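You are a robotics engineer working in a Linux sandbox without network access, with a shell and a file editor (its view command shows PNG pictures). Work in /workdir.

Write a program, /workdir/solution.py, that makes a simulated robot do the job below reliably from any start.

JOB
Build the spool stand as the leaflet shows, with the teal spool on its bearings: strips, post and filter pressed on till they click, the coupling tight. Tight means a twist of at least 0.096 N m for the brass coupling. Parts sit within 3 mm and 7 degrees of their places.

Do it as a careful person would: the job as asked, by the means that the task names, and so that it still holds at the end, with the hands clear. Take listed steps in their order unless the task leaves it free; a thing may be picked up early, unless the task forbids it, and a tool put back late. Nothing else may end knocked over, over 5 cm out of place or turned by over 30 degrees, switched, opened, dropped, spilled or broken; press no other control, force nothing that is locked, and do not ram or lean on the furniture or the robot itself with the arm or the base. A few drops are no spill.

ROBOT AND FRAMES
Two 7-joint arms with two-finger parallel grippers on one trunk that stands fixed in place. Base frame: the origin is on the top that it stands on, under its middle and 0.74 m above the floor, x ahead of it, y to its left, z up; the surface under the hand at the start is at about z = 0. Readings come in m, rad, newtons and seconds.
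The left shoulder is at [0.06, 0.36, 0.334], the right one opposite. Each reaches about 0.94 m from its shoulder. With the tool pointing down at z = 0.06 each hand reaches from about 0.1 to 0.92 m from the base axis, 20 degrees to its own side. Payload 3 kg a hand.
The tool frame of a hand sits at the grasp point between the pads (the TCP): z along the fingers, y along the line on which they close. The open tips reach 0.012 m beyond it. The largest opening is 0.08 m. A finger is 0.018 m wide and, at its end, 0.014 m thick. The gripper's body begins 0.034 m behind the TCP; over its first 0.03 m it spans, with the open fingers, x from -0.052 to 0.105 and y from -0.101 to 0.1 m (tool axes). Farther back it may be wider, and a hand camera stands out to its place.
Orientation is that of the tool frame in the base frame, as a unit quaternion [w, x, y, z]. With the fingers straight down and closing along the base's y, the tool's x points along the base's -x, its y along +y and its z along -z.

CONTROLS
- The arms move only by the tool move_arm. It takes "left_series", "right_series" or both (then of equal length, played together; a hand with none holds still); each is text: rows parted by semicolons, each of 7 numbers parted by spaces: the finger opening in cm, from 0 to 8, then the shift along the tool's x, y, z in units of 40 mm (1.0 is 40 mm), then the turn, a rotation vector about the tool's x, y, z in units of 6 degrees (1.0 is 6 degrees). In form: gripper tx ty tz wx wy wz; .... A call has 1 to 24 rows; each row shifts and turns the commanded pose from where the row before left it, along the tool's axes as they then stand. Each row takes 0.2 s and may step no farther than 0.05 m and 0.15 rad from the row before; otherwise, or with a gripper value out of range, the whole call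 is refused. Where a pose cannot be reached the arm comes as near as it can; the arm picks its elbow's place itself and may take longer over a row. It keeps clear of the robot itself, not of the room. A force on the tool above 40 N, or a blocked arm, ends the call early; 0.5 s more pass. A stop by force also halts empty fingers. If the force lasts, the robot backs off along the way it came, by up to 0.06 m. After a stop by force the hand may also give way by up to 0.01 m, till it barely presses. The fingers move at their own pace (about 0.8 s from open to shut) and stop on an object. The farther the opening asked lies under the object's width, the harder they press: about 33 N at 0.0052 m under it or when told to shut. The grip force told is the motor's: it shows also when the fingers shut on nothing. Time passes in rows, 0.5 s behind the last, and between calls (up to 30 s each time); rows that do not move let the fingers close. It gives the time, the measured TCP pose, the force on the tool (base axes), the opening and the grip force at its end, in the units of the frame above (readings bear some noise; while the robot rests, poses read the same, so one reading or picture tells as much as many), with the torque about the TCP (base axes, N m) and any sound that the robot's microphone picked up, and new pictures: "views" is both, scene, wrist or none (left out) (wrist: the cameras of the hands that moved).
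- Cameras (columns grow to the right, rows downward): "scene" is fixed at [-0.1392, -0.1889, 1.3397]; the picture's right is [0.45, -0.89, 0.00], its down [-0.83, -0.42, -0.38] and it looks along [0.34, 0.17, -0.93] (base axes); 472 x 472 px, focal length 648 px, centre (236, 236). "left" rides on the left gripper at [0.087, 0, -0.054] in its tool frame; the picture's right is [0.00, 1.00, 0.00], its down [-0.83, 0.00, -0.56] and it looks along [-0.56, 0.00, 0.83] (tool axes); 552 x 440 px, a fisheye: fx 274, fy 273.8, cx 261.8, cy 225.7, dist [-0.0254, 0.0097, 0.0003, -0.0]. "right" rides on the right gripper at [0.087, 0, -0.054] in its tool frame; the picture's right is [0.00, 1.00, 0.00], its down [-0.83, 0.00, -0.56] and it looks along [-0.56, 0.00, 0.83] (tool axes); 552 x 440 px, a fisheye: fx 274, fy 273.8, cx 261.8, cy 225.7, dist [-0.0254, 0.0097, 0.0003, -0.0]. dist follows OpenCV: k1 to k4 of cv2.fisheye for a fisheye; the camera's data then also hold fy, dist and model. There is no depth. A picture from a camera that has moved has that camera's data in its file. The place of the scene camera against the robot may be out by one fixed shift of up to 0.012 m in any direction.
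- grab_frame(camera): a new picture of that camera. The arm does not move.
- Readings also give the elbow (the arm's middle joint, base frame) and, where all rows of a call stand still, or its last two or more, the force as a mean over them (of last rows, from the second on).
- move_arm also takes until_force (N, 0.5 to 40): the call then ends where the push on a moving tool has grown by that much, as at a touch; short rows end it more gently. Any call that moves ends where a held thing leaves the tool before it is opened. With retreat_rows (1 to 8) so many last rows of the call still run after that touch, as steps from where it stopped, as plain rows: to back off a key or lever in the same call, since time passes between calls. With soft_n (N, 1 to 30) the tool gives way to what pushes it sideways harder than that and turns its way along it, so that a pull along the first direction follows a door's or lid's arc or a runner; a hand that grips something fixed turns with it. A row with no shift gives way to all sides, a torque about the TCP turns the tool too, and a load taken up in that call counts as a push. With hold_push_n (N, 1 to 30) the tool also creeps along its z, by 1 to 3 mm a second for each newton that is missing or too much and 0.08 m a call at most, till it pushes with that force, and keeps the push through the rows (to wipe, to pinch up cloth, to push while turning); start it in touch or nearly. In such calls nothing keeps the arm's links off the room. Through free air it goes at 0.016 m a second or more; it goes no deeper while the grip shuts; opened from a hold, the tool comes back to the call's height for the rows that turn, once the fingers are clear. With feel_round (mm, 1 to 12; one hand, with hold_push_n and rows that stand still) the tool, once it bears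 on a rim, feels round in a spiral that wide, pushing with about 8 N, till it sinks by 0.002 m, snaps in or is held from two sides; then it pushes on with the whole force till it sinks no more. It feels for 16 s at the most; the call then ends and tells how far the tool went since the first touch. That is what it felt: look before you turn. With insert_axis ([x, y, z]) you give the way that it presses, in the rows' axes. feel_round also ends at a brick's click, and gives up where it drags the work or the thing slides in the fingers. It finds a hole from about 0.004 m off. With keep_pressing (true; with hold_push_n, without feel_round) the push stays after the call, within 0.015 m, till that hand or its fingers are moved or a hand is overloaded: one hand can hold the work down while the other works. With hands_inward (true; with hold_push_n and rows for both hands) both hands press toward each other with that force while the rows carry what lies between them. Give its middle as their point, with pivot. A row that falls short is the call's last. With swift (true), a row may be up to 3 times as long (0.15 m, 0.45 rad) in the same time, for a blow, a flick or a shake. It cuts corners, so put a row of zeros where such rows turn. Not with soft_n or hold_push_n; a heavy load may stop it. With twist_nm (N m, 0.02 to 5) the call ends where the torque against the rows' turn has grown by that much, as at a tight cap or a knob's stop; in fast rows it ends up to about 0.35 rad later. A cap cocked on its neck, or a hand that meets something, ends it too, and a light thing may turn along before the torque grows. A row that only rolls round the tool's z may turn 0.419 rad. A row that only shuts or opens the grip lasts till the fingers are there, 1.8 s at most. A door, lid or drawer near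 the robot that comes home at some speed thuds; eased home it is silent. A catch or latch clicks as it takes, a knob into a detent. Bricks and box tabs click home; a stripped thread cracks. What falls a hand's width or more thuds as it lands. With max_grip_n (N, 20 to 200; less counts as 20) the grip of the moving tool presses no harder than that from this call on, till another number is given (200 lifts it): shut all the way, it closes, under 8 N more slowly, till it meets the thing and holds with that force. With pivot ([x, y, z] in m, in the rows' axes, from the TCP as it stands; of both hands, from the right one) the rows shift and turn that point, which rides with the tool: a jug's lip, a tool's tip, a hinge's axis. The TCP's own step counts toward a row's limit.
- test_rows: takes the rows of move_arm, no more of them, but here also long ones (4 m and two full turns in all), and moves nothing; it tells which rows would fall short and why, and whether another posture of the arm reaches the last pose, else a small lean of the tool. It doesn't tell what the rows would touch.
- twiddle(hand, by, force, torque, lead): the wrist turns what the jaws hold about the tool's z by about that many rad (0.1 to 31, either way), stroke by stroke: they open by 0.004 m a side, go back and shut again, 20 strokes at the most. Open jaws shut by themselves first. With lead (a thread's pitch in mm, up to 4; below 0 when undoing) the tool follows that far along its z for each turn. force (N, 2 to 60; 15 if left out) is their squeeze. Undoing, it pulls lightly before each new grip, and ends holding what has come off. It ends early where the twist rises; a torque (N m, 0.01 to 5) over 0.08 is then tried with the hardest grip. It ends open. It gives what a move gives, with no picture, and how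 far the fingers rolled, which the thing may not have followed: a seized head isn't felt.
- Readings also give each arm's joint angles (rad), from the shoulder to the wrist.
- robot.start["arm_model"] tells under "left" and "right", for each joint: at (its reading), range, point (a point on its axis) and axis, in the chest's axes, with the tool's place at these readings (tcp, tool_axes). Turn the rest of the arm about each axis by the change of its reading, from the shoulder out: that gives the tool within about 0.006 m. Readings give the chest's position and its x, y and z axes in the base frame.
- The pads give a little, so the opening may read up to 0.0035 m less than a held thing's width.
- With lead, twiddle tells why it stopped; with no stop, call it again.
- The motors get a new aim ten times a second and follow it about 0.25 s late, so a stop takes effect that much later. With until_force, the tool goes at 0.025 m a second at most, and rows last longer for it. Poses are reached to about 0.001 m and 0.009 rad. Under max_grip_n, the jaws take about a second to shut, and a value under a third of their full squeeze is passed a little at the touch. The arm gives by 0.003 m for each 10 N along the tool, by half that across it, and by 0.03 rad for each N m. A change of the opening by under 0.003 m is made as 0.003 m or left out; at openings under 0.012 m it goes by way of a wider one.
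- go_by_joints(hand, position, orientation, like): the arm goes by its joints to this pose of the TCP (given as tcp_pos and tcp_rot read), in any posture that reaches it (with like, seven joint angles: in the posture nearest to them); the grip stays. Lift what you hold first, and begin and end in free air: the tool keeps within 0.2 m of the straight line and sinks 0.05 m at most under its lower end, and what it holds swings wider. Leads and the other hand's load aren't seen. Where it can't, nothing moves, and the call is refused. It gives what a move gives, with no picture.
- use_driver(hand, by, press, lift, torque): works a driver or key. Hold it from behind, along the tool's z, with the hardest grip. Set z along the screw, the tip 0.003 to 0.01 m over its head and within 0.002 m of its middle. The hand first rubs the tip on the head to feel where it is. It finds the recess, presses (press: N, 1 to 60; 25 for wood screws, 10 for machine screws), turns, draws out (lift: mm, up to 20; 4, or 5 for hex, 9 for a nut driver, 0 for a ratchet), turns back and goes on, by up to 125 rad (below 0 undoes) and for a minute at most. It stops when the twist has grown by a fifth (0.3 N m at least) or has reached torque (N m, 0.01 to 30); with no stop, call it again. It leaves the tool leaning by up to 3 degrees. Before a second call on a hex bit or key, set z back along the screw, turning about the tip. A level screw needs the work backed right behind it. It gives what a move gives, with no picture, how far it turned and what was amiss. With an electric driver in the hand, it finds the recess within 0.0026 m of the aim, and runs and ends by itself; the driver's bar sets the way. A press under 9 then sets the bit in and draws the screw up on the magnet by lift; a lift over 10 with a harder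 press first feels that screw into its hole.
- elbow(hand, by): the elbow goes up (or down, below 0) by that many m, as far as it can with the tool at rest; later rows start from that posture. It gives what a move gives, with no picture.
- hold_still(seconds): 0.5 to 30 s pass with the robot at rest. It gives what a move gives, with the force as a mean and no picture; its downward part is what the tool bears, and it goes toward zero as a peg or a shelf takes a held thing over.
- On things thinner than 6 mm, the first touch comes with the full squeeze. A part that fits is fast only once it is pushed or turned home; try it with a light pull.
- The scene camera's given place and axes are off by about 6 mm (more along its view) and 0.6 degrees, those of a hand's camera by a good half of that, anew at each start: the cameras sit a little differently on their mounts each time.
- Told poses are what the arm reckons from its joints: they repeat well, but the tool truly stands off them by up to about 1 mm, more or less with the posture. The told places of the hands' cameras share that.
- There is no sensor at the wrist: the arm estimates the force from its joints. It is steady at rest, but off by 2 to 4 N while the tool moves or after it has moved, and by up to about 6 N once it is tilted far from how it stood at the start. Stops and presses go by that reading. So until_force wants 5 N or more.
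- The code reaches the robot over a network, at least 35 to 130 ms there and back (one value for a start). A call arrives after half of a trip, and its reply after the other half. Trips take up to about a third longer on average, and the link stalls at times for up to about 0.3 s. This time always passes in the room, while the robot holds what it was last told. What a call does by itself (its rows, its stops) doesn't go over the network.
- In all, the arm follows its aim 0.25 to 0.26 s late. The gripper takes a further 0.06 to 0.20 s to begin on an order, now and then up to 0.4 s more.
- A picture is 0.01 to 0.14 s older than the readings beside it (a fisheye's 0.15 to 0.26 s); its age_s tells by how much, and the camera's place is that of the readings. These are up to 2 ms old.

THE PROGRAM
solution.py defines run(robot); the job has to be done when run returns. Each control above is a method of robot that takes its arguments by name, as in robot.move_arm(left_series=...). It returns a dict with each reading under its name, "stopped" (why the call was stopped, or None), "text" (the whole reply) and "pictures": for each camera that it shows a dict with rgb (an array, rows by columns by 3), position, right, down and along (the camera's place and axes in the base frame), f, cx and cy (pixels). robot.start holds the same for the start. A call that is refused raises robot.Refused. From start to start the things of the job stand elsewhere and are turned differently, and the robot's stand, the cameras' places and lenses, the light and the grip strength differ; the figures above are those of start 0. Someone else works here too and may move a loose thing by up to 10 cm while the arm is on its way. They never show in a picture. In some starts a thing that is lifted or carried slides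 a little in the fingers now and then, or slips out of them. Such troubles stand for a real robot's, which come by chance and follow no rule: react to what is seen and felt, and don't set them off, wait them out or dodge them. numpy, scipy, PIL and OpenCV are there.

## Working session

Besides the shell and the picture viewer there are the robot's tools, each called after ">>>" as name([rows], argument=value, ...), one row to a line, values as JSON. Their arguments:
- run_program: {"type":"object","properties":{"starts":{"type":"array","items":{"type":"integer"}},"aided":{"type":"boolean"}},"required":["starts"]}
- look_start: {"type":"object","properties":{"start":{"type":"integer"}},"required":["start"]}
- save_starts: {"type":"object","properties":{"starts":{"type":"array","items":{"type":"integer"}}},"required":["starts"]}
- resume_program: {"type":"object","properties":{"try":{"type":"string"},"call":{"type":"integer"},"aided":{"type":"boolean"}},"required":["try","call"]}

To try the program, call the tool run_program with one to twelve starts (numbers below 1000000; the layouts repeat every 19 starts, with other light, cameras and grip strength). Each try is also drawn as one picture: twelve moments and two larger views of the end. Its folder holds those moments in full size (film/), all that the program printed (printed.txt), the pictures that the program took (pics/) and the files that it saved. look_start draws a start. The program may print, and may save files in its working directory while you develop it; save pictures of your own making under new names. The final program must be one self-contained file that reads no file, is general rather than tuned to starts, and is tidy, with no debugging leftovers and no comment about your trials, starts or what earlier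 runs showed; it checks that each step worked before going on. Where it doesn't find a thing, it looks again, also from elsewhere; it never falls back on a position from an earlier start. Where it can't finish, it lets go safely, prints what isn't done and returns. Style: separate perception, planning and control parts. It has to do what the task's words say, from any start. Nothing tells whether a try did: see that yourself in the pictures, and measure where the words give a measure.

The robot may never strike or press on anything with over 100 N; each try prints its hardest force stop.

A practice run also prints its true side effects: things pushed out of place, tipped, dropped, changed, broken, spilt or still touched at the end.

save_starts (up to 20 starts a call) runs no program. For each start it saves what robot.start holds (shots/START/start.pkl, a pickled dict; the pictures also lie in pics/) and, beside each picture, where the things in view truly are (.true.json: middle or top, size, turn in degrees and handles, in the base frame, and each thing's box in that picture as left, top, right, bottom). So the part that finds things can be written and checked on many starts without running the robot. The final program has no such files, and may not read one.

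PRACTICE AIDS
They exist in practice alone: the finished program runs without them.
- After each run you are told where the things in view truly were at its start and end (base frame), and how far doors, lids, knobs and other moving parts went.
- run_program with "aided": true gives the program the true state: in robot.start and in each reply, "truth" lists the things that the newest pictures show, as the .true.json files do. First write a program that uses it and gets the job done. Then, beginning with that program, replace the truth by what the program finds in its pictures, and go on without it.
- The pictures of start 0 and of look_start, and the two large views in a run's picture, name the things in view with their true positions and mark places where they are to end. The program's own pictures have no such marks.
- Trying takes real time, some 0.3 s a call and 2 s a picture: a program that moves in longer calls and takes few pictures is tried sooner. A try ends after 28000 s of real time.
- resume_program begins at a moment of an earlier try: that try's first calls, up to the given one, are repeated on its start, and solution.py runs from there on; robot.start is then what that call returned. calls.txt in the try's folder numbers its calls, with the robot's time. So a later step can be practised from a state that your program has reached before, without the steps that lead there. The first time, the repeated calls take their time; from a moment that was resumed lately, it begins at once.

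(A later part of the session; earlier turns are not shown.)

>>> run_program(starts=[28,93,123,36], aided=true)

```text
start 28: the program ran to its end; ended at 1813 s after 1323 calls; force stops 0; side effects: none; picture: runs/091_start28/film.png
truly, at the start (base frame, m): white stand base middle [0.181, 0.113, 0.007], turned -46.0 degrees; blue side frame middle [0.47, 0.411, 0.012], turned -97.0 degrees; blue side frame middle [0.388, 0.027, 0.012], turned 112.0 degrees; ball bearing middle [0.211, -0.115, 0.015], turned -91.0 degrees; ball bearing middle [0.253, -0.116, 0.015], turned -91.0 degrees; ball bearing middle [0.295, -0.117, 0.015], turned -91.0 degrees; ball bearing middle [0.337, -0.117, 0.015], turned -91.0 degrees; teal filament spool middle [0.346, -0.195, 0.084], turned 9.0 degrees; yellow cover strip middle [0.362, 0.18, 0.005], turned -109.0 degrees; yellow cover strip middle [0.437, 0.242, 0.005], turned -88.0 degrees; blue guide post middle [0.279, 0.317, 0.01], turned -92.0 degrees; pink dust filter middle [0.294, 0.252, 0.011], turned -22.0 degrees; leaflet middle [0.573, 0.075, 0.133], turned -91.0 degrees; grey spool chock middle [0.346, -0.195, 0.011], turned -81.0 degrees; grey bearing holder middle [0.274, -0.116, 0.008], turned -91.0 degrees; blue radio module middle [0.375, -0.345, 0.007], turned -90.0 degrees
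truly, at the end (base frame, m): white stand base middle [0.305, 0.125, 0.007], turned -61.0 degrees; blue side frame middle [0.295, 0.09, 0.027], turned 29.0 degrees; blue side frame middle [0.27, 0.134, 0.027], turned -151.0 degrees; ball bearing middle [0.336, 0.109, 0.037], turned 28.0 degrees; ball bearing middle [0.257, 0.066, 0.037], turned 27.0 degrees; teal filament spool middle [0.282, 0.113, 0.116], turned 29.0 degrees; yellow cover strip middle [0.3, 0.08, 0.037], turned 29.0 degrees; yellow cover strip middle [0.265, 0.144, 0.037], turned -151.0 degrees; blue guide post middle [0.372, 0.161, 0.042], turned 119.0 degrees; brass coupling middle [0.372, 0.161, 0.083], turned 149.0 degrees; pink dust filter middle [0.372, 0.161, 0.101], turned 18.0 degrees; leaflet middle [0.573, 0.075, 0.133], turned -91.0 degrees; grey spool chock middle [0.346, -0.195, 0.011], turned -81.0 degrees; blue radio module middle [0.375, -0.345, 0.007], turned -90.0 degrees; grey bearing holder middle [0.274, -0.116, 0.008], turned -91.0 degrees; green motor driver middle [0.315, -0.345, 0.011], turned -90.0 degrees
The stand is built.
done 12 calls 1323

start 93: the program ran to its end; ended at 2789 s after 1804 calls; force stops 0; side effects: none; picture: runs/091_start93/film.png
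truly, at the start (base frame, m): white stand base middle [0.336, 0.353, 0.007], turned 102.0 degrees; blue side frame middle [0.217, 0.5, 0.012], turned 6.0 degrees; blue side frame middle [0.352, 0.504, 0.012], turned -86.0 degrees; ball bearing middle [0.227, 0.216, 0.015], turned -92.0 degrees; ball bearing middle [0.269, 0.214, 0.015], turned -92.0 degrees; ball bearing middle [0.311, 0.213, 0.015], turned -92.0 degrees; ball bearing middle [0.353, 0.212, 0.015], turned -92.0 degrees; teal filament spool middle [0.386, 0.11, 0.084], turned -15.0 degrees; yellow cover strip middle [0.421, 0.514, 0.005], turned -93.0 degrees; yellow cover strip middle [0.477, 0.521, 0.005], turned -85.0 degrees; blue guide post middle [0.529, 0.686, 0.01], turned -166.0 degrees; brass coupling middle [0.176, 0.301, 0.009], turned -136.0 degrees; pink dust filter middle [0.17, 0.702, 0.011], turned -75.0 degrees; leaflet middle [0.634, -0.22, 0.133], turned -90.0 degrees; blue radio module middle [0.425, 0.005, 0.007], turned -90.0 degrees; leaflet middle [0.625, 0.409, 0.133], turned -89.0 degrees
truly, at the end (base frame, m): white stand base middle [0.362, 0.341, 0.007], turned 118.0 degrees; blue side frame middle [0.373, 0.376, 0.027], turned -152.0 degrees; blue side frame middle [0.397, 0.331, 0.027], turned 28.0 degrees; ball bearing middle [0.359, 0.307, 0.037], turned -153.0 degrees; ball bearing middle [0.412, 0.4, 0.037], turned 30.0 degrees; teal filament spool middle [0.385, 0.354, 0.116], turned -152.0 degrees; yellow cover strip middle [0.368, 0.386, 0.037], turned -152.0 degrees; yellow cover strip middle [0.402, 0.321, 0.037], turned -152.0 degrees; blue guide post middle [0.295, 0.306, 0.042], turned 118.0 degrees; brass coupling middle [0.295, 0.306, 0.083],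 turned -23.0 degrees; pink dust filter middle [0.295, 0.306, 0.101], turned 28.0 degrees; leaflet middle [0.625, 0.409, 0.133], turned -89.0 degrees; grey bearing holder middle [0.29, 0.214, 0.008], turned -92.0 degrees; grey spool chock middle [0.386, 0.11, 0.011], turned -105.0 degrees
Trouble: the right hand is shut and empty.
Trouble: the right arm ended 0 mm short: stopped in row 2 (right hand): the held thing left the tool; the commanded pose is now the measured one.
Trouble: the bearing does not sit right.
Trouble: the left hand is shut and empty.
Trouble: the right hand is shut and empty.
The stand is built.
done 12 calls 1799

start 123: the program ran to its end; ended at 1929 s after 1405 calls; force stops 0; side effects: none; picture: runs/091_start123/film.png
truly, at the start (base frame, m): white stand base middle [0.181, 0.113, 0.007], turned -46.0 degrees; blue side frame middle [0.47, 0.411, 0.012], turned -97.0 degrees; blue side frame middle [0.388, 0.027, 0.012], turned 112.0 degrees; ball bearing middle [0.211, -0.115, 0.015], turned -91.0 degrees; ball bearing middle [0.253, -0.116, 0.015], turned -91.0 degrees; ball bearing middle [0.295, -0.117, 0.015], turned -91.0 degrees; ball bearing middle [0.337, -0.117, 0.015], turned -91.0 degrees; teal filament spool middle [0.346, -0.195, 0.084], turned 9.0 degrees; yellow cover strip middle [0.362, 0.18, 0.005], turned -109.0 degrees; yellow cover strip middle [0.437, 0.242, 0.005], turned -88.0 degrees; blue guide post middle [0.279, 0.317, 0.01], turned -92.0 degrees; brass coupling middle [0.173, 0.366, 0.009], turned 52.0 degrees; pink dust filter middle [0.294, 0.252, 0.011], turned -22.0 degrees; leaflet middle [0.573, 0.075, 0.133], turned -91.0 degrees; grey spool chock middle [0.346,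 -0.195, 0.011], turned -81.0 degrees
truly, at the end (base frame, m): white stand base middle [0.301, 0.121, 0.007], turned -63.0 degrees; blue side frame middle [0.29, 0.087, 0.027], turned 27.0 degrees; blue side frame middle [0.266, 0.132, 0.027], turned -153.0 degrees; ball bearing middle [0.251, 0.064, 0.037], turned -151.0 degrees; ball bearing middle [0.331, 0.105, 0.037], turned 27.0 degrees; teal filament spool middle [0.278, 0.11, 0.116], turned 27.0 degrees; yellow cover strip middle [0.295, 0.077, 0.037], turned 27.0 degrees; yellow cover strip middle [0.261, 0.142, 0.037], turned -153.0 degrees; blue guide post middle [0.369, 0.156, 0.042], turned 118.0 degrees; brass coupling middle [0.369, 0.156, 0.083], turned 147.0 degrees; pink dust filter middle [0.369, 0.156, 0.101], turned 108.0 degrees; leaflet middle [0.573, 0.075, 0.133], turned -91.0 degrees; grey spool chock middle [0.346, -0.195, 0.011], turned -81.0 degrees; grey bearing holder middle [0.274, -0.116, 0.008], turned -91.0 degrees; blue radio module middle [0.375, -0.345, 0.007], turned -90.0 degrees; green motor driver middle [0.315, -0.345, 0.011], turned -90.0 degrees
Trouble: the left arm ended 4 mm short: stopped in row 12 (left hand): the force on the tool changed by as much as was asked; the commanded pose now lies on the row's line, as far along as the tool got.
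The stand is built.
done 12 calls 1405

start 36: the program ran to its end; ended at 2216 s after 1475 calls; force stops 0; side effects: none; picture: runs/091_start36/film.png
truly, at the start (base frame, m): white stand base middle [0.336, 0.353, 0.007], turned 102.0 degrees; blue side frame middle [0.217, 0.5, 0.012], turned 6.0 degrees; blue side frame middle [0.352, 0.504, 0.012], turned -86.0 degrees; ball bearing middle [0.227, 0.215, 0.015], turned -92.0 degrees; ball bearing middle [0.269, 0.214, 0.015], turned -92.0 degrees; ball bearing middle [0.311, 0.213, 0.015], turned -92.0 degrees; ball bearing middle [0.353, 0.211, 0.015], turned -92.0 degrees; teal filament spool middle [0.386, 0.109, 0.084], turned -15.0 degrees; yellow cover strip middle [0.421, 0.514, 0.005], turned -94.0 degrees; yellow cover strip middle [0.477, 0.52, 0.005], turned -85.0 degrees; blue guide post middle [0.529, 0.686, 0.01], turned -166.0 degrees; brass coupling middle [0.176, 0.301, 0.009], turned -136.0 degrees; pink dust filter middle [0.17, 0.702, 0.011], turned -75.0 degrees; leaflet middle [0.626, 0.409, 0.133], turned -89.0 degrees; blue radio module middle [0.425, 0.005, 0.007], turned -90.0 degrees; green motor driver middle [0.415, -0.05, 0.011], turned -90.0 degrees
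truly, at the end (base frame, m): white stand base middle [0.341, 0.345, 0.007], turned 115.0 degrees; blue side frame middle [0.376, 0.333, 0.027], turned 25.0 degrees; blue side frame middle [0.354, 0.379, 0.027], turned -155.0 degrees; teal filament spool middle [0.365, 0.355, 0.116], turned -155.0 degrees; yellow cover strip middle [0.349, 0.389, 0.037], turned -155.0 degrees; yellow cover strip middle [0.38, 0.323, 0.037], turned -155.0 degrees; blue guide post middle [0.273, 0.313, 0.042], turned 116.0 degrees; brass coupling middle [0.273, 0.313, 0.083], turned 146.0 degrees; pink dust filter middle [0.273, 0.313, 0.101], turned 175.0 degrees; leaflet middle [0.634, -0.22, 0.133], turned -90.0 degrees
Trouble: the arms find no free way.
Trouble: the post is not where it should be.
Trouble: the post is not where it should be.
Trouble: the left hand is shut and empty.
The stand is built.
done 12 calls 1471
```

```bash
cd /workdir; cp dev/final_v3.py solution.py; for d in runs/091_*; do echo $d $(grep -c REFUSED $d/log.txt) $(grep -c "leant\|blocked" $d/log.txt) $(grep -o "miss[0-9.]*" $d/log.txt | sort | tail -3); done; for d in runs/091_*; do echo $d; grep -A7 REFUSED $d/log.txt | cut -c1-150 | head -24; done; grep -h "hardest press" runs/091_*/log.txt | head -3 | cut -c1-200
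```

```text
runs/091_start123 0 0 miss0.18 miss0.26 miss0.51
runs/091_start28 0 0 miss0.20 miss0.25 miss0.26
runs/091_start36 4 0 miss0.26 miss0.33 miss0.41
runs/091_start93 5 0 miss0.26 miss0.27 miss0.59
runs/091_start123
runs/091_start28
runs/091_start36
[408] REFUSED go_by_joints go_by_joints was refused: it found no way there; nothing moved {'hand': 'left', 'position': array([0.3  , 0.383, 0.112]), '
[409]   t=679.4 go_b l [417.6 534.9  97.3] F [-2.2  1.9  1.7] w21.0 g30  miss0.12 
[410]   t=680.4 go_b l [409.7 503.1  96. ] F [-3.7  1.6  1. ] w21.0 g30   
[411]   t=681.5 go_b l [394.5 470.1  96.6] F [-2.9  2.1 -0.2] w21.0 g31   
[412]   t=682.5 go_b l [370.  437.1  99.4] F [-1.9  1.6  1.5] w21.0 g30  miss0.12 
[413]   t=683.6 go_b l [338.4 407.6 104. ] F [-0.8  2.8 -0.5] w21.0 g30   
[414]   t=684.6 go_b l [299.  382.  111.5] F [-1.2  0.9  0.2] w21.0 g30  miss0.15 
[415]   t=685.5 move l [299.5 382.3  93.1] F [ 0.2  0.2 -1. ] w21.0 g30   
--
[640] REFUSED go_by_joints go_by_joints was refused: it found no way there; nothing moved {'hand': 'left', 'position': array([0.508, 0.497, 0.103]), '
[641]   t=942.5 go_b l [430.8 332.9 113.6] F [-3.1  0.3  1.3] w20.7 g30   
[642]   t=943.5 go_b l [462.1 355.7 109.9] F [-2.9  2.4 -0.9] w20.7 g30  miss0.15 
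[643]   t=944.6 go_b l [487.2 386.  107.8] F [-3.3 -0.3 -0.8] w20.7 g30   
[644]   t=945.6 go_b l [503.6 420.8 105.4] F [-3.5  1.7  0.1] w20.7 g30   
[645]   t=946.7 go_b l [511.  458.8 104.1] F [-4.8 -0.2  0.7] w20.7 g30   
[646]   t=947.7 go_b l [508.1 497.1 103.4] F [-2.3  0.8 -0.3] w20.7 g30   
[647]   t=949.8 go_b l [360.5 594.7 104.4] F [-0.6  0.3  1.7] w20.7 g30   
--
[979] REFUSED go_by_joints go_by_joints was refused: it found no way there; nothing moved {'hand': 'left', 'position': array([0.354, 0.088, 0.244]), '
[980]   t=1374.2 go_b l [298.4  45.7 189.3] F [-3.   2.7  0.3] w24.9 g30   
[981]   t=1375.1 go_b l [310.5  51.4 202.3] F [-4.   2.3 -0.4] w24.9 g30   
[982]   t=1376.0 go_b l [321.8  58.6 214.3] F [-3.9  2.1 -0.5] w24.9 g30   
[983]   t=1376.9 go_b l [333.4  67.3 225. ] F [-4.   2.1  0.6] w24.9 g30   
[984]   t=1377.8 go_b l [344.   77.1 235. ] F [-2.9  2.8  0.8] w24.9 g30   
runs/091_start93
[536] REFUSED go_by_joints go_by_joints was refused: it found no way there; nothing moved {'hand': 'left', 'position': array([0.319, 0.383, 0.112]), '
[537]   t=795.6 go_b l [350.4 576.2  84.1] F [0.8 0.3 1.5] w20.7 g39   
[538]   t=796.7 go_b l [361.5 535.9  82.9] F [0.3 1.2 0.4] w20.7 g39   
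[539]   t=797.7 go_b l [364.  494.2  85.2] F [-0.8  0.   0.4] w20.7 g39   
[540]   t=798.7 go_b l [357.1 452.9  91.4] F [-0.7 -0.6  0.8] w20.7 g39  miss0.11 
[541]   t=799.7 go_b l [342.  414.9 100.6] F [-0.7 -0.3  0.1] w20.7 g38   
[542]   t=800.8 go_b l [318.6 383.4 112.4] F [ 0.  -1.2  0.4] w20.7 g39   
[543]   t=801.6 move l [318.7 382.5  92.6] F [ 0.3 -0.8  0.7] w20.7 g39   
--
[762] REFUSED go_by_joints go_by_joints was refused: it found no way there; nothing moved {'hand': 'left', 'position': array([0.243, 0.234, 0.086]), '
[763]   t=1046.6 go_b l [262.6 233.7  91. ] F [1.3 0.6 1. ] w28.5 g0   
[764]   t=1047.4 go_b l [259.1 233.1  90. ] F [1.  1.  1.5] w28.5 g0   
[765]   t=1048.2 go_b l [255.  233.2  88.8] F [0.7 1.1 1.3] w28.5 g0   
[765] REFUSED go_by_joints go_by_joints was refused: it found no way there; nothing moved {'hand': 'left', 'position': array([0.251, 0.234, 0.088]), '
[766]   t=1049.2 move l [251.  233.8  87.7] F [-0.3  1.5  1. ] w28.5 g0   
[766] REFUSED go_by_joints go_by_joints was refused: it found no way there; nothing moved {'hand': 'left', 'position': array([0.247, 0.234, 0.087]), '
[767]   t=1050.1 move l [246.5 234.1  86.7] F [-0.1  1.2  1.2] w28.5 g0   
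[767] REFUSED go_by_joints go_by_joints was refused: it found no way there; nothing moved {'hand': 'left', 'position': array([0.243, 0.234, 0.086]), '
[768]   t=1051.0 move l [243.  233.9  85.9] F [0.  1.5 1.6] w28.5 g0   
[769]   t=1052.2 go_b l [262.5 265.1  80.7] F [-0.1  0.4  0.9] w28.5 g0   
[770]   t=1054.2 go_b l [283.  347.4  98.9] F [ 0.4  0.4 -0.5] w28.5 g0   
[771]   t=1056.2 go_b l [344.6 343.8 190.5] F [ 0.4  0.8 -0.5] w28.5 g0   
[772]   t=1057.6 move l [345.1 343.9  86. ] F [1.2 0.8 0.5] w28.5 g0   
[775]   t=1061.8 go_b l [360.2 352.5 137. ] F [0.6 1.5 1.1] w28.5 g0   
```

```bash
cd /workdir; md5sum solution.py dev/final_v3.py; rm -rf dev/src_ctx19; cp -r dev/src dev/src_ctx19; grep -c "open(\|pickle\|truth" solution.py
```

```text
5e3b2a770000aa510ef11dbab63c00ab  solution.py
5e3b2a770000aa510ef11dbab63c00ab  dev/final_v3.py
0
```

>>> run_program(starts=[126,127,128,129,130,131,132,134,135,136])

```text
start 126: the program ran to its end; ended at 1672 s after 1166 calls; force stops 0; side effects: none; picture: runs/092_start126/film.png
truly, at the start (base frame, m): white stand base middle [0.309, -0.011, 0.007], turned -92.0 degrees; blue side frame middle [0.077, 0.128, 0.012], turned -173.0 degrees; blue side frame middle [0.322, 0.292, 0.012], turned 99.0 degrees; ball bearing middle [0.226, -0.153, 0.015], turned -90.0 degrees; ball bearing middle [0.268, -0.153, 0.015], turned -90.0 degrees; ball bearing middle [0.31, -0.153, 0.015], turned -90.0 degrees; ball bearing middle [0.352, -0.152, 0.015], turned -90.0 degrees; teal filament spool middle [0.402, -0.247, 0.084], turned 6.0 degrees; yellow cover strip middle [0.413, 0.16, 0.005], turned -102.0 degrees; yellow cover strip middle [0.471, 0.153, 0.005], turned -88.0 degrees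; blue guide post middle [0.404, 0.306, 0.01], turned 16.0 degrees; brass coupling middle [0.36, 0.388, 0.009], turned -175.0 degrees; pink dust filter middle [0.207, 0.116, 0.011], turned -59.0 degrees; leaflet middle [0.623, -0.049, 0.133], turned -93.0 degrees; grey spool chock middle [0.402, -0.247, 0.011], turned -84.0 degrees; blue radio module middle [0.425, -0.395, 0.007], turned -90.0 degrees
truly, at the end (base frame, m): white stand base middle [0.323, 0.052, 0.007], turned -103.0 degrees; blue side frame middle [0.303, 0.083, 0.027], turned 167.0 degrees; blue side frame middle [0.292, 0.033, 0.027], turned -13.0 degrees; ball bearing middle [0.247, 0.04, 0.037], turned -9.0 degrees; ball bearing middle [0.348, 0.075, 0.037], turned 168.0 degrees; ball bearing middle [0.335, 0.02, 0.037], turned -15.0 degrees; teal filament spool middle [0.298, 0.058, 0.116], turned -13.0 degrees; yellow cover strip middle [0.289, 0.022, 0.037], turned -13.0 degrees; blue guide post middle [0.397, 0.035, 0.042], turned -102.0 degrees; brass coupling middle [0.397, 0.035, 0.083], turned 107.0 degrees; pink dust filter middle [0.397, 0.035, 0.101], turned -73.0 degrees; grey spool chock middle [0.402, -0.247, 0.011], turned -84.0 degrees; blue radio module middle [0.425, -0.395, 0.007], turned -90.0 degrees; green motor driver middle [0.365, -0.395, 0.011], turned -90.0 degrees; purple motor driver middle [0.315, -0.395, 0.011], turned -90.0 degrees; green motor driver middle [0.415, -0.45, 0.011], turned -90.0 degrees
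Trouble: the pictures of the base do not agree.
The stand is built.

start 127: the program ran to its end; ended at 1672 s after 1259 calls; force stops 0; side effects: none; picture: runs/092_start127/film.png
truly, at the start (base frame, m): white stand base middle [0.192, -0.054, 0.007], turned -102.0 degrees; blue side frame middle [0.177, 0.103, 0.012], turned 30.0 degrees; blue side frame middle [0.206, 0.338, 0.012], turned -126.0 degrees; ball bearing middle [0.192, -0.195, 0.015], turned -87.0 degrees; ball bearing middle [0.234, -0.193, 0.015], turned -87.0 degrees; ball bearing middle [0.276, -0.191, 0.015], turned -87.0 degrees; teal filament spool middle [0.301, -0.297, 0.084], turned -22.0 degrees; yellow cover strip middle [0.355, 0.163, 0.005], turned -123.0 degrees; yellow cover strip middle [0.43, 0.134, 0.005], turned -91.0 degrees; blue guide post middle [0.413, -0.072, 0.01], turned 27.0 degrees; brass coupling middle [0.549, 0.231, 0.009], turned 77.0 degrees; pink dust filter middle [0.468, 0.255, 0.011], turned 48.0 degrees; leaflet middle [0.568, -0.013, 0.133], turned -90.0 degrees; blue radio module middle [0.375, -0.395, 0.007], turned -90.0 degrees; grey spool chock middle [0.301, -0.297, 0.011], turned -112.0 degrees; green motor driver middle [0.315, -0.395, 0.011], turned -90.0 degrees
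truly, at the end (base frame, m): white stand base middle [0.301, 0.021, 0.007], turned -57.0 degrees; teal filament spool middle [0.28, 0.006, 0.116], turned 33.0 degrees; yellow cover strip middle [0.299, -0.024, 0.037], turned -147.0 degrees; yellow cover strip middle [0.26, 0.038, 0.037], turned 33.0 degrees; blue guide post middle [0.365, 0.063, 0.042], turned -57.0 degrees; brass coupling middle [0.365, 0.063, 0.083], turned 161.0 degrees; pink dust filter middle [0.365, 0.063, 0.101], turned 74.0 degrees; leaflet middle [0.568, -0.013, 0.133], turned -90.0 degrees; leaflet middle [0.584, -0.62, 0.133], turned -90.0 degrees
Trouble: the filter lies the other way round.
The stand is built.

start 128: the program ran to its end; ended at 1456 s after 1062 calls; force stops 0; side effects: none; picture: runs/092_start128/film.png
truly, at the start (base frame, m): white stand base middle [0.368, -0.011, 0.007], turned 100.0 degrees; blue side frame middle [0.192, -0.069, 0.012], turned -64.0 degrees; blue side frame middle [0.228, 0.293, 0.012], turned -174.0 degrees; ball bearing middle [0.247, -0.189, 0.015], turned -87.0 degrees; ball bearing middle [0.289, -0.187, 0.015], turned -87.0 degrees; ball bearing middle [0.331, -0.185, 0.015], turned -87.0 degrees; ball bearing middle [0.373, -0.183, 0.015], turned -87.0 degrees; teal filament spool middle [0.319, -0.277, 0.084], turned 4.0 degrees; yellow cover strip middle [0.337, 0.14, 0.005], turned -68.0 degrees; yellow cover strip middle [0.414, 0.142, 0.005], turned -90.0 degrees; blue guide post middle [0.387, 0.297, 0.01], turned -166.0 degrees; brass coupling middle [0.457, 0.313, 0.009], turned 132.0 degrees; pink dust filter middle [0.204, 0.129, 0.011], turned 121.0 degrees; leaflet middle [0.622, -0.036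, 0.133], turned -90.0 degrees; blue radio module middle [0.425, -0.395, 0.007], turned -90.0 degrees; green motor driver middle [0.365, -0.395, 0.011], turned -90.0 degrees
truly, at the end (base frame, m): white stand base middle [0.364, -0.011, 0.007], turned 100.0 degrees; blue side frame middle [0.386, 0.018, 0.027], turned -170.0 degrees; blue side frame middle [0.394, -0.032, 0.027], turned 10.0 degrees; ball bearing middle [0.439, -0.028, 0.037], turned 9.0 degrees; teal filament spool middle [0.39, -0.008, 0.116], turned -170.0 degrees; yellow cover strip middle [0.384, 0.029, 0.037], turned -170.0 degrees; yellow cover strip middle [0.396, -0.043, 0.037], turned -170.0 degrees; blue guide post middle [0.289, -0.024, 0.042], turned 100.0 degrees; brass coupling middle [0.289, -0.024, 0.083], turned -50.0 degrees; pink dust filter middle [0.289, -0.024, 0.101], turned 9.0 degrees; grey bearing holder middle [0.31, -0.186, 0.008], turned -87.0 degrees; grey spool chock middle [0.319, -0.277, 0.011], turned -86.0 degrees; leaflet middle [0.622, -0.036, 0.133], turned -90.0 degrees; green motor driver middle [0.365, -0.395, 0.011], turned -90.0 degrees; blue radio module middle [0.425, -0.395, 0.007], turned -90.0 degrees; purple motor driver middle [0.315, -0.395, 0.011], turned -90.0 degrees
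The stand is built.

start 129: the program ran to its end; ended at 1600 s after 1112 calls; force stops 0; side effects: none; picture: runs/092_start129/film.png
truly, at the start (base frame, m): white stand base middle [0.246, 0.004, 0.007], turned 96.0 degrees; blue side frame middle [0.435, -0.091, 0.012], turned -44.0 degrees; blue side frame middle [0.308, 0.157, 0.012], turned -87.0 degrees; ball bearing middle [0.189, -0.129, 0.015], turned -73.0 degrees; ball bearing middle [0.229, -0.117, 0.015], turned -73.0 degrees; ball bearing middle [0.27, -0.105, 0.015], turned -73.0 degrees; ball bearing middle [0.31, -0.093, 0.015], turned -73.0 degrees; teal filament spool middle [0.333, -0.261, 0.084], turned -10.0 degrees; yellow cover strip middle [0.381, 0.131, 0.005], turned -88.0 degrees; yellow cover strip middle [0.467, 0.1, 0.005], turned -76.0 degrees; blue guide post middle [0.238, 0.302, 0.01], turned -96.0 degrees; brass coupling middle [0.461, 0.241, 0.009], turned 46.0 degrees; pink dust filter middle [0.23, 0.144, 0.011], turned 8.0 degrees; leaflet middle [0.62, -0.055, 0.133], turned -91.0 degrees; grey spool chock middle [0.333, -0.261, 0.011], turned -100.0 degrees; grey bearing holder middle [0.249, -0.111, 0.008], turned -73.0 degrees
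truly, at the end (base frame, m): white stand base middle [0.249, 0.003, 0.007], turned 97.0 degrees; blue side frame middle [0.273, 0.032, 0.027], turned -173.0 degrees; blue side frame middle [0.278, -0.019, 0.027], turned 7.0 degrees; ball bearing middle [0.323, -0.016, 0.037], turned 6.0 degrees; teal filament spool middle [0.275, 0.006, 0.116], turned -174.0 degrees; yellow cover strip middle [0.28, -0.03, 0.037], turned -173.0 degrees; blue guide post middle [0.174, -0.006, 0.042], turned 97.0 degrees; brass coupling middle [0.174, -0.006, 0.083], turned 16.0 degrees; pink dust filter middle [0.174, -0.006, 0.101], turned -2.0 degrees; leaflet middle [0.62, -0.055, 0.133], turned -91.0 degrees
The stand is built.

start 130: the program ran to its end; ended at 1547 s after 1146 calls; force stops 0; side effects: none; picture: runs/092_start130/film.png
truly, at the start (base frame, m): white stand base middle [0.352, -0.026, 0.007], turned 84.0 degrees; blue side frame middle [0.378, 0.378, 0.012], turned -152.0 degrees; blue side frame middle [0.188, 0.149, 0.012], turned -72.0 degrees; ball bearing middle [0.337, -0.188, 0.015], turned -60.0 degrees; ball bearing middle [0.374, -0.168, 0.015], turned -60.0 degrees; ball bearing middle [0.41, -0.147, 0.015], turned -60.0 degrees; ball bearing middle [0.447, -0.126, 0.015], turned -60.0 degrees; teal filament spool middle [0.338, -0.278, 0.084], turned -9.0 degrees; yellow cover strip middle [0.428, 0.141, 0.005], turned -102.0 degrees; yellow cover strip middle [0.483, 0.15, 0.005], turned -90.0 degrees; blue guide post middle [0.297, 0.158, 0.01], turned -113.0 degrees; brass coupling middle [0.462, 0.294, 0.009], turned 77.0 degrees; pink dust filter middle [0.511, 0.327, 0.011], turned -37.0 degrees; leaflet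 middle [0.615, -0.025, 0.133], turned -92.0 degrees; grey bearing holder middle [0.392, -0.157, 0.008], turned -60.0 degrees; grey spool chock middle [0.338, -0.278, 0.011], turned -99.0 degrees
truly, at the end (base frame, m): white stand base middle [0.348, -0.022, 0.007], turned 84.0 degrees; blue side frame middle [0.371, -0.05, 0.027], turned -6.0 degrees; blue side frame middle [0.377, 0.0, 0.027], turned 174.0 degrees; ball bearing middle [0.333, 0.008, 0.037], turned -8.0 degrees; teal filament spool middle [0.374, -0.025, 0.116], turned 173.0 degrees; yellow cover strip middle [0.378, 0.012, 0.037], turned 174.0 degrees; yellow cover strip middle [0.37, -0.061, 0.037], turned -6.0 degrees; blue guide post middle [0.273, -0.014, 0.042], turned 84.0 degrees; brass coupling middle [0.273, -0.014, 0.083], turned -31.0 degrees; pink dust filter middle [0.273, -0.014, 0.101], turned -36.0 degrees; leaflet middle [0.634, -0.62, 0.133], turned -90.0 degrees; leaflet middle [0.615, -0.025, 0.133], turned -92.0 degrees; orange fan bridge middle [0.475, -0.62, 0.008], turned -90.0 degrees; grey bearing holder middle [0.392, -0.157, 0.008], turned -60.0 degrees; green motor driver middle [0.415, -0.45, 0.011], turned -90.0 degrees
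Trouble: the right hand is shut and empty.
The stand is built.

start 131: the program ran to its end; ended at 2760 s after 1780 calls; force stops 2, the hardest at 40 N; side effects: none; picture: runs/092_start131/film.png
truly, at the start (base frame, m): white stand base middle [0.336, 0.353, 0.007], turned 102.0 degrees; blue side frame middle [0.217, 0.5, 0.012], turned 6.0 degrees; blue side frame middle [0.352, 0.504, 0.012], turned -86.0 degrees; ball bearing middle [0.227, 0.215, 0.015], turned -92.0 degrees; ball bearing middle [0.269, 0.214, 0.015], turned -92.0 degrees; ball bearing middle [0.311, 0.213, 0.015], turned -92.0 degrees; ball bearing middle [0.353, 0.211, 0.015], turned -92.0 degrees; teal filament spool middle [0.386, 0.109, 0.084], turned -15.0 degrees; yellow cover strip middle [0.421, 0.514, 0.005], turned -94.0 degrees; yellow cover strip middle [0.477, 0.52, 0.005], turned -85.0 degrees; blue guide post middle [0.529, 0.686, 0.01], turned -166.0 degrees; brass coupling middle [0.176, 0.301, 0.009], turned -136.0 degrees; pink dust filter middle [0.17, 0.702, 0.011], turned -75.0 degrees; blue radio module middle [0.425, 0.005, 0.007], turned -90.0 degrees; green motor driver middle [0.415, -0.05, 0.011], turned -90.0 degrees; grey spool chock middle [0.386, 0.109, 0.011], turned -105.0 degrees
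truly, at the end (base frame, m): white stand base middle [0.342, 0.362, 0.007], turned 146.0 degrees; blue side frame middle [0.377, 0.37, 0.027], turned 56.0 degrees; blue side frame middle [0.335, 0.398, 0.027], turned -124.0 degrees; ball bearing middle [0.307, 0.362, 0.037], turned 101.0 degrees; ball bearing middle [0.405, 0.406, 0.037], turned 56.0 degrees; ball bearing middle [0.354, 0.331, 0.037], turned 55.0 degrees; ball bearing middle [0.357, 0.437, 0.037], turned -122.0 degrees; teal filament spool middle [0.355, 0.385, 0.116], turned -123.0 degrees; yellow cover strip middle [0.387, 0.364, 0.037], turned -124.0 degrees; yellow cover strip middle [0.326, 0.404, 0.037], turned 56.0 degrees; blue guide post middle [0.3, 0.299, 0.042], turned 147.0 degrees; brass coupling middle [0.3, 0.299, 0.083], turned 117.0 degrees; pink dust filter middle [0.3, 0.299, 0.101], turned 147.0 degrees; leaflet middle [0.626, 0.409, 0.133], turned -89.0 degrees
Trouble: there is no way to the strip's place.
Trouble: there is no way to the strip's place.
Trouble: the base has not come to its place.
Trouble: the base has not come to its place.
Trouble: there is no way to put the post down.
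Trouble: there is no way to put the post down.
Trouble: there is no way to put the post down.
Trouble: the left arm ended 9 mm short: None.
The stand is built.

start 132: the program ran to its end; ended at 1553 s after 1137 calls; force stops 0; side effects: none; picture: runs/092_start132/film.png
truly, at the start (base frame, m): white stand base middle [0.37, -0.053, 0.007], turned -92.0 degrees; blue side frame middle [0.182, 0.065, 0.012], turned 106.0 degrees; blue side frame middle [0.359, 0.179, 0.012], turned 83.0 degrees; ball bearing middle [0.368, -0.167, 0.015], turned -85.0 degrees; ball bearing middle [0.41, -0.163, 0.015], turned -85.0 degrees; ball bearing middle [0.452, -0.159, 0.015], turned -85.0 degrees; ball bearing middle [0.494, -0.155, 0.015], turned -85.0 degrees; teal filament spool middle [0.432, -0.3, 0.084], turned 12.0 degrees; yellow cover strip middle [0.436, 0.198, 0.005], turned -91.0 degrees; yellow cover strip middle [0.484, 0.119, 0.005], turned -87.0 degrees; blue guide post middle [0.351, 0.3, 0.01], turned -11.0 degrees; brass coupling middle [0.491, 0.304, 0.009], turned 77.0 degrees; pink dust filter middle [0.327, 0.053, 0.011], turned -67.0 degrees; leaflet middle [0.628, 0.018, 0.133], turned -89.0 degrees; grey spool chock middle [0.432, -0.3, 0.011], turned -78.0 degrees; grey bearing holder middle [0.431, -0.161, 0.008], turned -85.0 degrees
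truly, at the end (base frame, m): white stand base middle [0.369, -0.059, 0.007], turned -96.0 degrees; blue side frame middle [0.346, -0.031, 0.027], turned 174.0 degrees; blue side frame middle [0.341, -0.081, 0.027], turned -6.0 degrees; ball bearing middle [0.295, -0.08, 0.037], turned -7.0 degrees; ball bearing middle [0.385, -0.089, 0.037], turned -8.0 degrees; teal filament spool middle [0.343, -0.055, 0.116], turned -7.0 degrees; yellow cover strip middle [0.339, -0.093, 0.037], turned -6.0 degrees; yellow cover strip middle [0.347, -0.02, 0.037], turned -6.0 degrees; blue guide post middle [0.445, -0.067, 0.042], turned -96.0 degrees; brass coupling middle [0.445, -0.067, 0.083], turned 114.0 degrees; pink dust filter middle [0.445, -0.067, 0.101], turned 113.0 degrees; green motor driver middle [0.415, -0.45, 0.011], turned -90.0 degrees; purple motor driver middle [0.365, -0.45, 0.011], turned -90.0 degrees; green motor driver middle [0.365, -0.395, 0.011], turned -90.0 degrees; blue radio module middle [0.425, -0.395, 0.007], turned -90.0 degrees; green motor driver middle [0.315, -0.45, 0.011], turned -90.0 degrees
The stand is built.

start 134: the program ran to its end; ended at 1600 s after 1170 calls; force stops 0; side effects: none; picture: runs/092_start134/film.png
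truly, at the start (base frame, m): white stand base middle [0.353, -0.06, 0.007], turned -106.0 degrees; blue side frame middle [0.169, 0.188, 0.012], turned 32.0 degrees; blue side frame middle [0.284, 0.354, 0.012], turned 26.0 degrees; ball bearing middle [0.194, -0.174, 0.015], turned -91.0 degrees; ball bearing middle [0.236, -0.175, 0.015], turned -91.0 degrees; ball bearing middle [0.278, -0.176, 0.015], turned -91.0 degrees; ball bearing middle [0.32, -0.177, 0.015], turned -91.0 degrees; teal filament spool middle [0.375, -0.27, 0.084], turned -13.0 degrees; yellow cover strip middle [0.422, 0.095, 0.005], turned -94.0 degrees; yellow cover strip middle [0.505, 0.147, 0.005], turned -93.0 degrees; blue guide post middle [0.522, 0.307, 0.01], turned -159.0 degrees; brass coupling middle [0.189, 0.099, 0.009], turned -80.0 degrees; pink dust filter middle [0.341, 0.202, 0.011], turned 107.0 degrees; grey spool chock middle [0.375, -0.27, 0.011], turned -103.0 degrees; leaflet middle [0.634, -0.02, 0.133], turned -90.0 degrees; blue radio module middle [0.425, -0.395, 0.007], turned -90.0 degrees
truly, at the end (base frame, m): white stand base middle [0.295, 0.045, 0.007], turned -122.0 degrees; blue side frame middle [0.26, 0.038, 0.027], turned -32.0 degrees; blue side frame middle [0.287, 0.08, 0.027], turned 148.0 degrees; teal filament spool middle [0.273, 0.059, 0.116], turned -32.0 degrees; yellow cover strip middle [0.254, 0.028, 0.037], turned -32.0 degrees; blue guide post middle [0.36, 0.004, 0.042], turned -122.0 degrees; pink dust filter middle [0.36, 0.004, 0.101], turned 58.0 degrees; leaflet middle [0.634, -0.02, 0.133], turned -90.0 degrees
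Trouble: the left arm ended 1 mm short: stopped in row 6 (left hand): the force on the tool changed by as much as was asked; the commanded pose now lies on the row's line, as far along as the tool got.
The stand is built.

start 135: the program ran to its end; ended at 1425 s after 1080 calls; force stops 0; side effects: none; picture: runs/092_start135/film.png
truly, at the start (base frame, m): white stand base middle [0.37, 0.009, 0.007], turned -80.0 degrees; blue side frame middle [0.125, -0.066, 0.012], turned 127.0 degrees; blue side frame middle [0.276, 0.196, 0.012], turned -114.0 degrees; ball bearing middle [0.343, -0.169, 0.015], turned -102.0 degrees; ball bearing middle [0.384, -0.178, 0.015], turned -102.0 degrees; ball bearing middle [0.425, -0.186, 0.015], turned -102.0 degrees; ball bearing middle [0.466, -0.195, 0.015], turned -102.0 degrees; teal filament spool middle [0.296, -0.273, 0.084], turned -3.0 degrees; yellow cover strip middle [0.371, 0.167, 0.005], turned -90.0 degrees; yellow cover strip middle [0.448, 0.175, 0.005], turned -85.0 degrees; blue guide post middle [0.586, 0.248, 0.01], turned 137.0 degrees; brass coupling middle [0.178, 0.113, 0.009], turned -134.0 degrees; pink dust filter middle [0.407, 0.319, 0.011], turned -2.0 degrees; leaflet middle [0.623, -0.024, 0.133], turned -91.0 degrees; grey bearing holder middle [0.404, -0.182, 0.008], turned -102.0 degrees; blue radio module middle [0.425, -0.395, 0.007], turned -90.0 degrees
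truly, at the end (base frame, m): white stand base middle [0.368, 0.007, 0.007], turned -78.0 degrees; blue side frame middle [0.348, -0.023, 0.027], turned 12.0 degrees; blue side frame middle [0.338, 0.026, 0.027], turned -168.0 degrees; teal filament spool middle [0.343, 0.001, 0.116], turned 12.0 degrees; yellow cover strip middle [0.336, 0.038, 0.037], turned 12.0 degrees; yellow cover strip middle [0.35, -0.034, 0.037], turned 12.0 degrees; blue guide post middle [0.443, 0.022, 0.042], turned -78.0 degrees; brass coupling middle [0.443, 0.022, 0.083], turned 138.0 degrees; pink dust filter middle [0.443, 0.022, 0.101], turned 132.0 degrees; leaflet middle [0.623, -0.024, 0.133], turned -91.0 degrees; leaflet middle [0.634, -0.62, 0.133], turned -90.0 degrees; grey bearing holder middle [0.404, -0.182, 0.008], turned -102.0 degrees; blue radio module middle [0.425, -0.395, 0.007], turned -90.0 degrees; green motor driver middle [0.415, -0.45, 0.011], turned -90.0 degrees
The stand is built.

start 136: the program ran to its end; ended at 1646 s after 1243 calls; force stops 0; side effects: none; picture: runs/092_start136/film.png
truly, at the start (base frame, m): white stand base middle [0.329, -0.006, 0.007], turned 87.0 degrees; blue side frame middle [0.478, 0.306, 0.012], turned 112.0 degrees; blue side frame middle [0.364, 0.135, 0.012], turned -92.0 degrees; ball bearing middle [0.174, -0.125, 0.015], turned -103.0 degrees; ball bearing middle [0.215, -0.134, 0.015], turned -103.0 degrees; ball bearing middle [0.256, -0.144, 0.015], turned -103.0 degrees; ball bearing middle [0.297, -0.153, 0.015], turned -103.0 degrees; teal filament spool middle [0.353, -0.26, 0.084], turned -12.0 degrees; yellow cover strip middle [0.428, 0.134, 0.005], turned -93.0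 degrees; yellow cover strip middle [0.477, 0.153, 0.005], turned -91.0 degrees; blue guide post middle [0.267, 0.341, 0.01], turned 96.0 degrees; brass coupling middle [0.238, 0.271, 0.009], turned -83.0 degrees; pink dust filter middle [0.29, 0.191, 0.011], turned -32.0 degrees; leaflet middle [0.617, -0.002, 0.133], turned -91.0 degrees; grey spool chock middle [0.353, -0.26, 0.011], turned -102.0 degrees; blue radio module middle [0.425, -0.395, 0.007], turned -90.0 degrees
truly, at the end (base frame, m): white stand base middle [0.326, -0.008, 0.007], turned 86.0 degrees; blue side frame middle [0.354, 0.015, 0.027], turned 176.0 degrees; blue side frame middle [0.35, -0.035, 0.027], turned -4.0 degrees; ball bearing middle [0.309, 0.022, 0.037], turned 175.0 degrees; teal filament spool middle [0.352, -0.01, 0.116], turned 176.0 degrees; yellow cover strip middle [0.354, 0.027, 0.037], turned -4.0 degrees; yellow cover strip middle [0.35, -0.047, 0.037], turned -4.0 degrees; blue guide post middle [0.25, -0.003, 0.042], turned -94.0 degrees; brass coupling middle [0.25, -0.003, 0.083], turned -64.0 degrees; pink dust filter middle [0.25, -0.003, 0.101], turned 76.0 degrees; leaflet middle [0.617, -0.002, 0.133], turned -91.0 degrees; leaflet middle [0.634, -0.62, 0.133], turned -90.0 degrees; grey bearing holder middle [0.235, -0.139, 0.008], turned -103.0 degrees
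Trouble: the frame is not where it should be.
The stand is built.
```

```bash
cd /workdir; cat dev/measure.py; cat dev/endviews.py
```

```text
import numpy as np,sys
# rows: start | base x y yaw | name x y z yaw ...
ideal={'f':((25,-26,27),),'b':((27.5,19.2,37),(27.5,-71.2,37)),'s':((37,-26,37),),'o':((0,-26,116),),'p':((0,76,42),),'c':((0,76,83),),'l':((0,76,101),)}
for line in open(sys.argv[1]):
    t=line.split('|'); bx,by,ba=map(float,t[1].split()); a=np.radians(ba); worst=(0,''); wa=0; seen=''
    for e in t[2:]:
        n,x,y,z,yaw=e.split(); d=np.array([float(x)-bx,float(y)-by]); u,v=d@[np.cos(a),np.sin(a)],d@[-np.sin(a),np.cos(a)]
        err=min(np.linalg.norm(np.array([abs(u),v,float(z)])-i) for i in ideal[n]); worst=max(worst,(round(err,1),n)); seen+=n
        if n in 'fsop': wa=max(wa,abs((float(yaw)-ba+45)%90-45))
    print(t[0],'worst',worst,'angle',wa,'in view',seen)
import sys,glob,json,os,numpy as np,cv2
from PIL import Image,ImageDraw
# usage: out.png RUN:x:y ...   crops the last pictures of both hands round the stand
tiles=[]
for a in sys.argv[2:]:
    run,x,y=a.split(':'); p=np.array([float(x),float(y),0.06])
    for side in('left','right'):
        fs=sorted(glob.glob(f'runs/{run}/pics/*_{side}.png'),key=lambda f:int(os.path.basename(f).split('_')[0]))
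        f=fs[-1]; j=json.load(open(f[:-3]+'json')); im=np.array(Image.open(f).convert('RGB'))
        R=np.array([j['right'],j['down'],j['along']]); c=R@(p-j['position']); z=c/np.linalg.norm(c)
        up=R@np.array([0,0,-1.]); xx=np.cross(up,z); xx/=np.linalg.norm(xx); yy=np.cross(z,xx)
        N=320; F=N*np.linalg.norm(c)/0.25; u,v=np.meshgrid(np.arange(N)-N/2,np.arange(N)-N/2)
        d=u[...,None]/F*xx+v[...,None]/F*yy+z; r=np.hypot(d[...,0],d[...,1]); th=np.arctan2(r,d[...,2]); k=j['dist']
        td=th*(1+k[0]*th**2+k[1]*th**4+k[2]*th**6)
        o=cv2.remap(im,(j['f']*td*d[...,0]/r+j['cx']).astype('f4'),(j['fy']*td*d[...,1]/r+j['cy']).astype('f4'),cv2.INTER_CUBIC)
        t=Image.fromarray(np.clip(o*1.35,0,255).astype('u1')); ImageDraw.Draw(t).text((3,3),f'{run} {os.path.basename(f)}',fill='yellow'); tiles.append(np.array(t))
while len(tiles)%4: tiles.append(tiles[0]*0)
Image.fromarray(np.vstack([np.hstack(tiles[i:i+4]) for i in range(0,len(tiles),4)])).save(sys.argv[1])
```

```bash
cd /workdir; cat > /tmp/m092.txt <<'EOF'
126|323 52 -103|f 303 83 27 167|f 292 33 27 -13|b 247 40 37 -9|b 348 75 37 168|b 335 20 37 -15|o 298 58 116 -13|s 289 22 37 -13|p 397 35 42 -102|c 397 35 83 107|l 397 35 101 -73
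127|301 21 -57|o 280 6 116 33|s 299 -24 37 -147|s 260 38 37 33|p 365 63 42 -57|c 365 63 83 161|l 365 63 101 74
128|364 -11 100|f 386 18 27 -170|f 394 -32 27 10|b 439 -28 37 9|o 390 -8 116 -170|s 384 29 37 -170|s 396 -43 37 -170|p 289 -24 42 100|c 289 -24 83 -50|l 289 -24 101 9
129|249 3 97|f 273 32 27 -173|f 278 -19 27 7|b 323 -16 37 6|o 275 6 116 -174|s 280 -30 37 -173|p 174 -6 42 97|c 174 -6 83 16|l 174 -6 101 -2
130|348 -22 84|f 371 -50 27 -6|f 377 0 27 174|b 333 8 37 -8|o 374 -25 116 173|s 378 12 37 174|s 370 -61 37 -6|p 273 -14 42 84|c 273 -14 83 -31|l 273 -14 101 -36
131|342 362 146|f 377 370 27 56|f 335 398 27 -124|b 307 362 37 101|b 405 406 37 56|b 354 331 37 55|b 357 437 37 -122|o 355 385 116 -123|s 387 364 37 -124|s 326 404 37 56|p 300 299 42 147|c 300 299 83 117|l 300 299 101 147
132|369 -59 -96|f 346 -31 27 174|f 341 -81 27 -6|b 295 -80 37 -7|b 385 -89 37 -8|o 343 -55 116 -7|s 339 -93 37 -6|s 347 -20 37 -6|p 445 -67 42 -96|c 445 -67 83 114|l 445 -67 101 113
134|295 45 -122|f 260 38 27 -32|f 287 80 27 148|o 273 59 116 -32|s 254 28 37 -32|p 360 4 42 -122|l 360 4 101 58
135|368 7 -78|f 348 -23 27 12|f 338 26 27 -168|o 343 1 116 12|s 336 38 37 12|s 350 -34 37 12|p 443 22 42 -78|c 443 22 83 138|l 443 22 101 132
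136|326 -8 86|f 354 15 27 176|f 350 -35 27 -4|b 309 22 37 175|o 352 -10 116 176|s 354 27 37 -4|s 350 -47 37 -4|p 250 -3 42 -94|c 250 -3 83 -64|l 250 -3 101 76
EOF
python3 dev/measure.py /tmp/m092.txt
python3 dev/endviews.py /tmp/e1.png 092_start126:.323:.052 092_start127:.301:.021 092_start128:.364:-.011 092_start129:.249:.003 092_start130:.348:-.022 092_start131:.342:.362
python3 dev/endviews.py /tmp/e2.png 092_start132:.369:-.059 092_start134:.295:.045 092_start135:.368:.007 092_start136:.326:-.008
```

```text
126 worst (np.float64(1.3), 'b') angle 1.0 in view ffbbbospcl
127 worst (np.float64(1.2), 'o') angle 0 in view osspcl
128 worst (np.float64(2.3), 'b') angle 0 in view ffbosspcl
129 worst (np.float64(1.6), 'f') angle 1.0 in view ffbospcl
130 worst (np.float64(1.4), 'b') angle 1.0 in view ffbosspcl
131 worst (np.float64(2.1), 'o') angle 1.0 in view ffbbbbosspcl
132 worst (np.float64(1.3), 'o') angle 1.0 in view ffbbosspcl
134 worst (np.float64(0.9), 's') angle 0 in view ffospl
135 worst (np.float64(1.1), 's') angle 0 in view ffosspcl
136 worst (np.float64(1.2), 'b') angle 0 in view ffbosspcl
```

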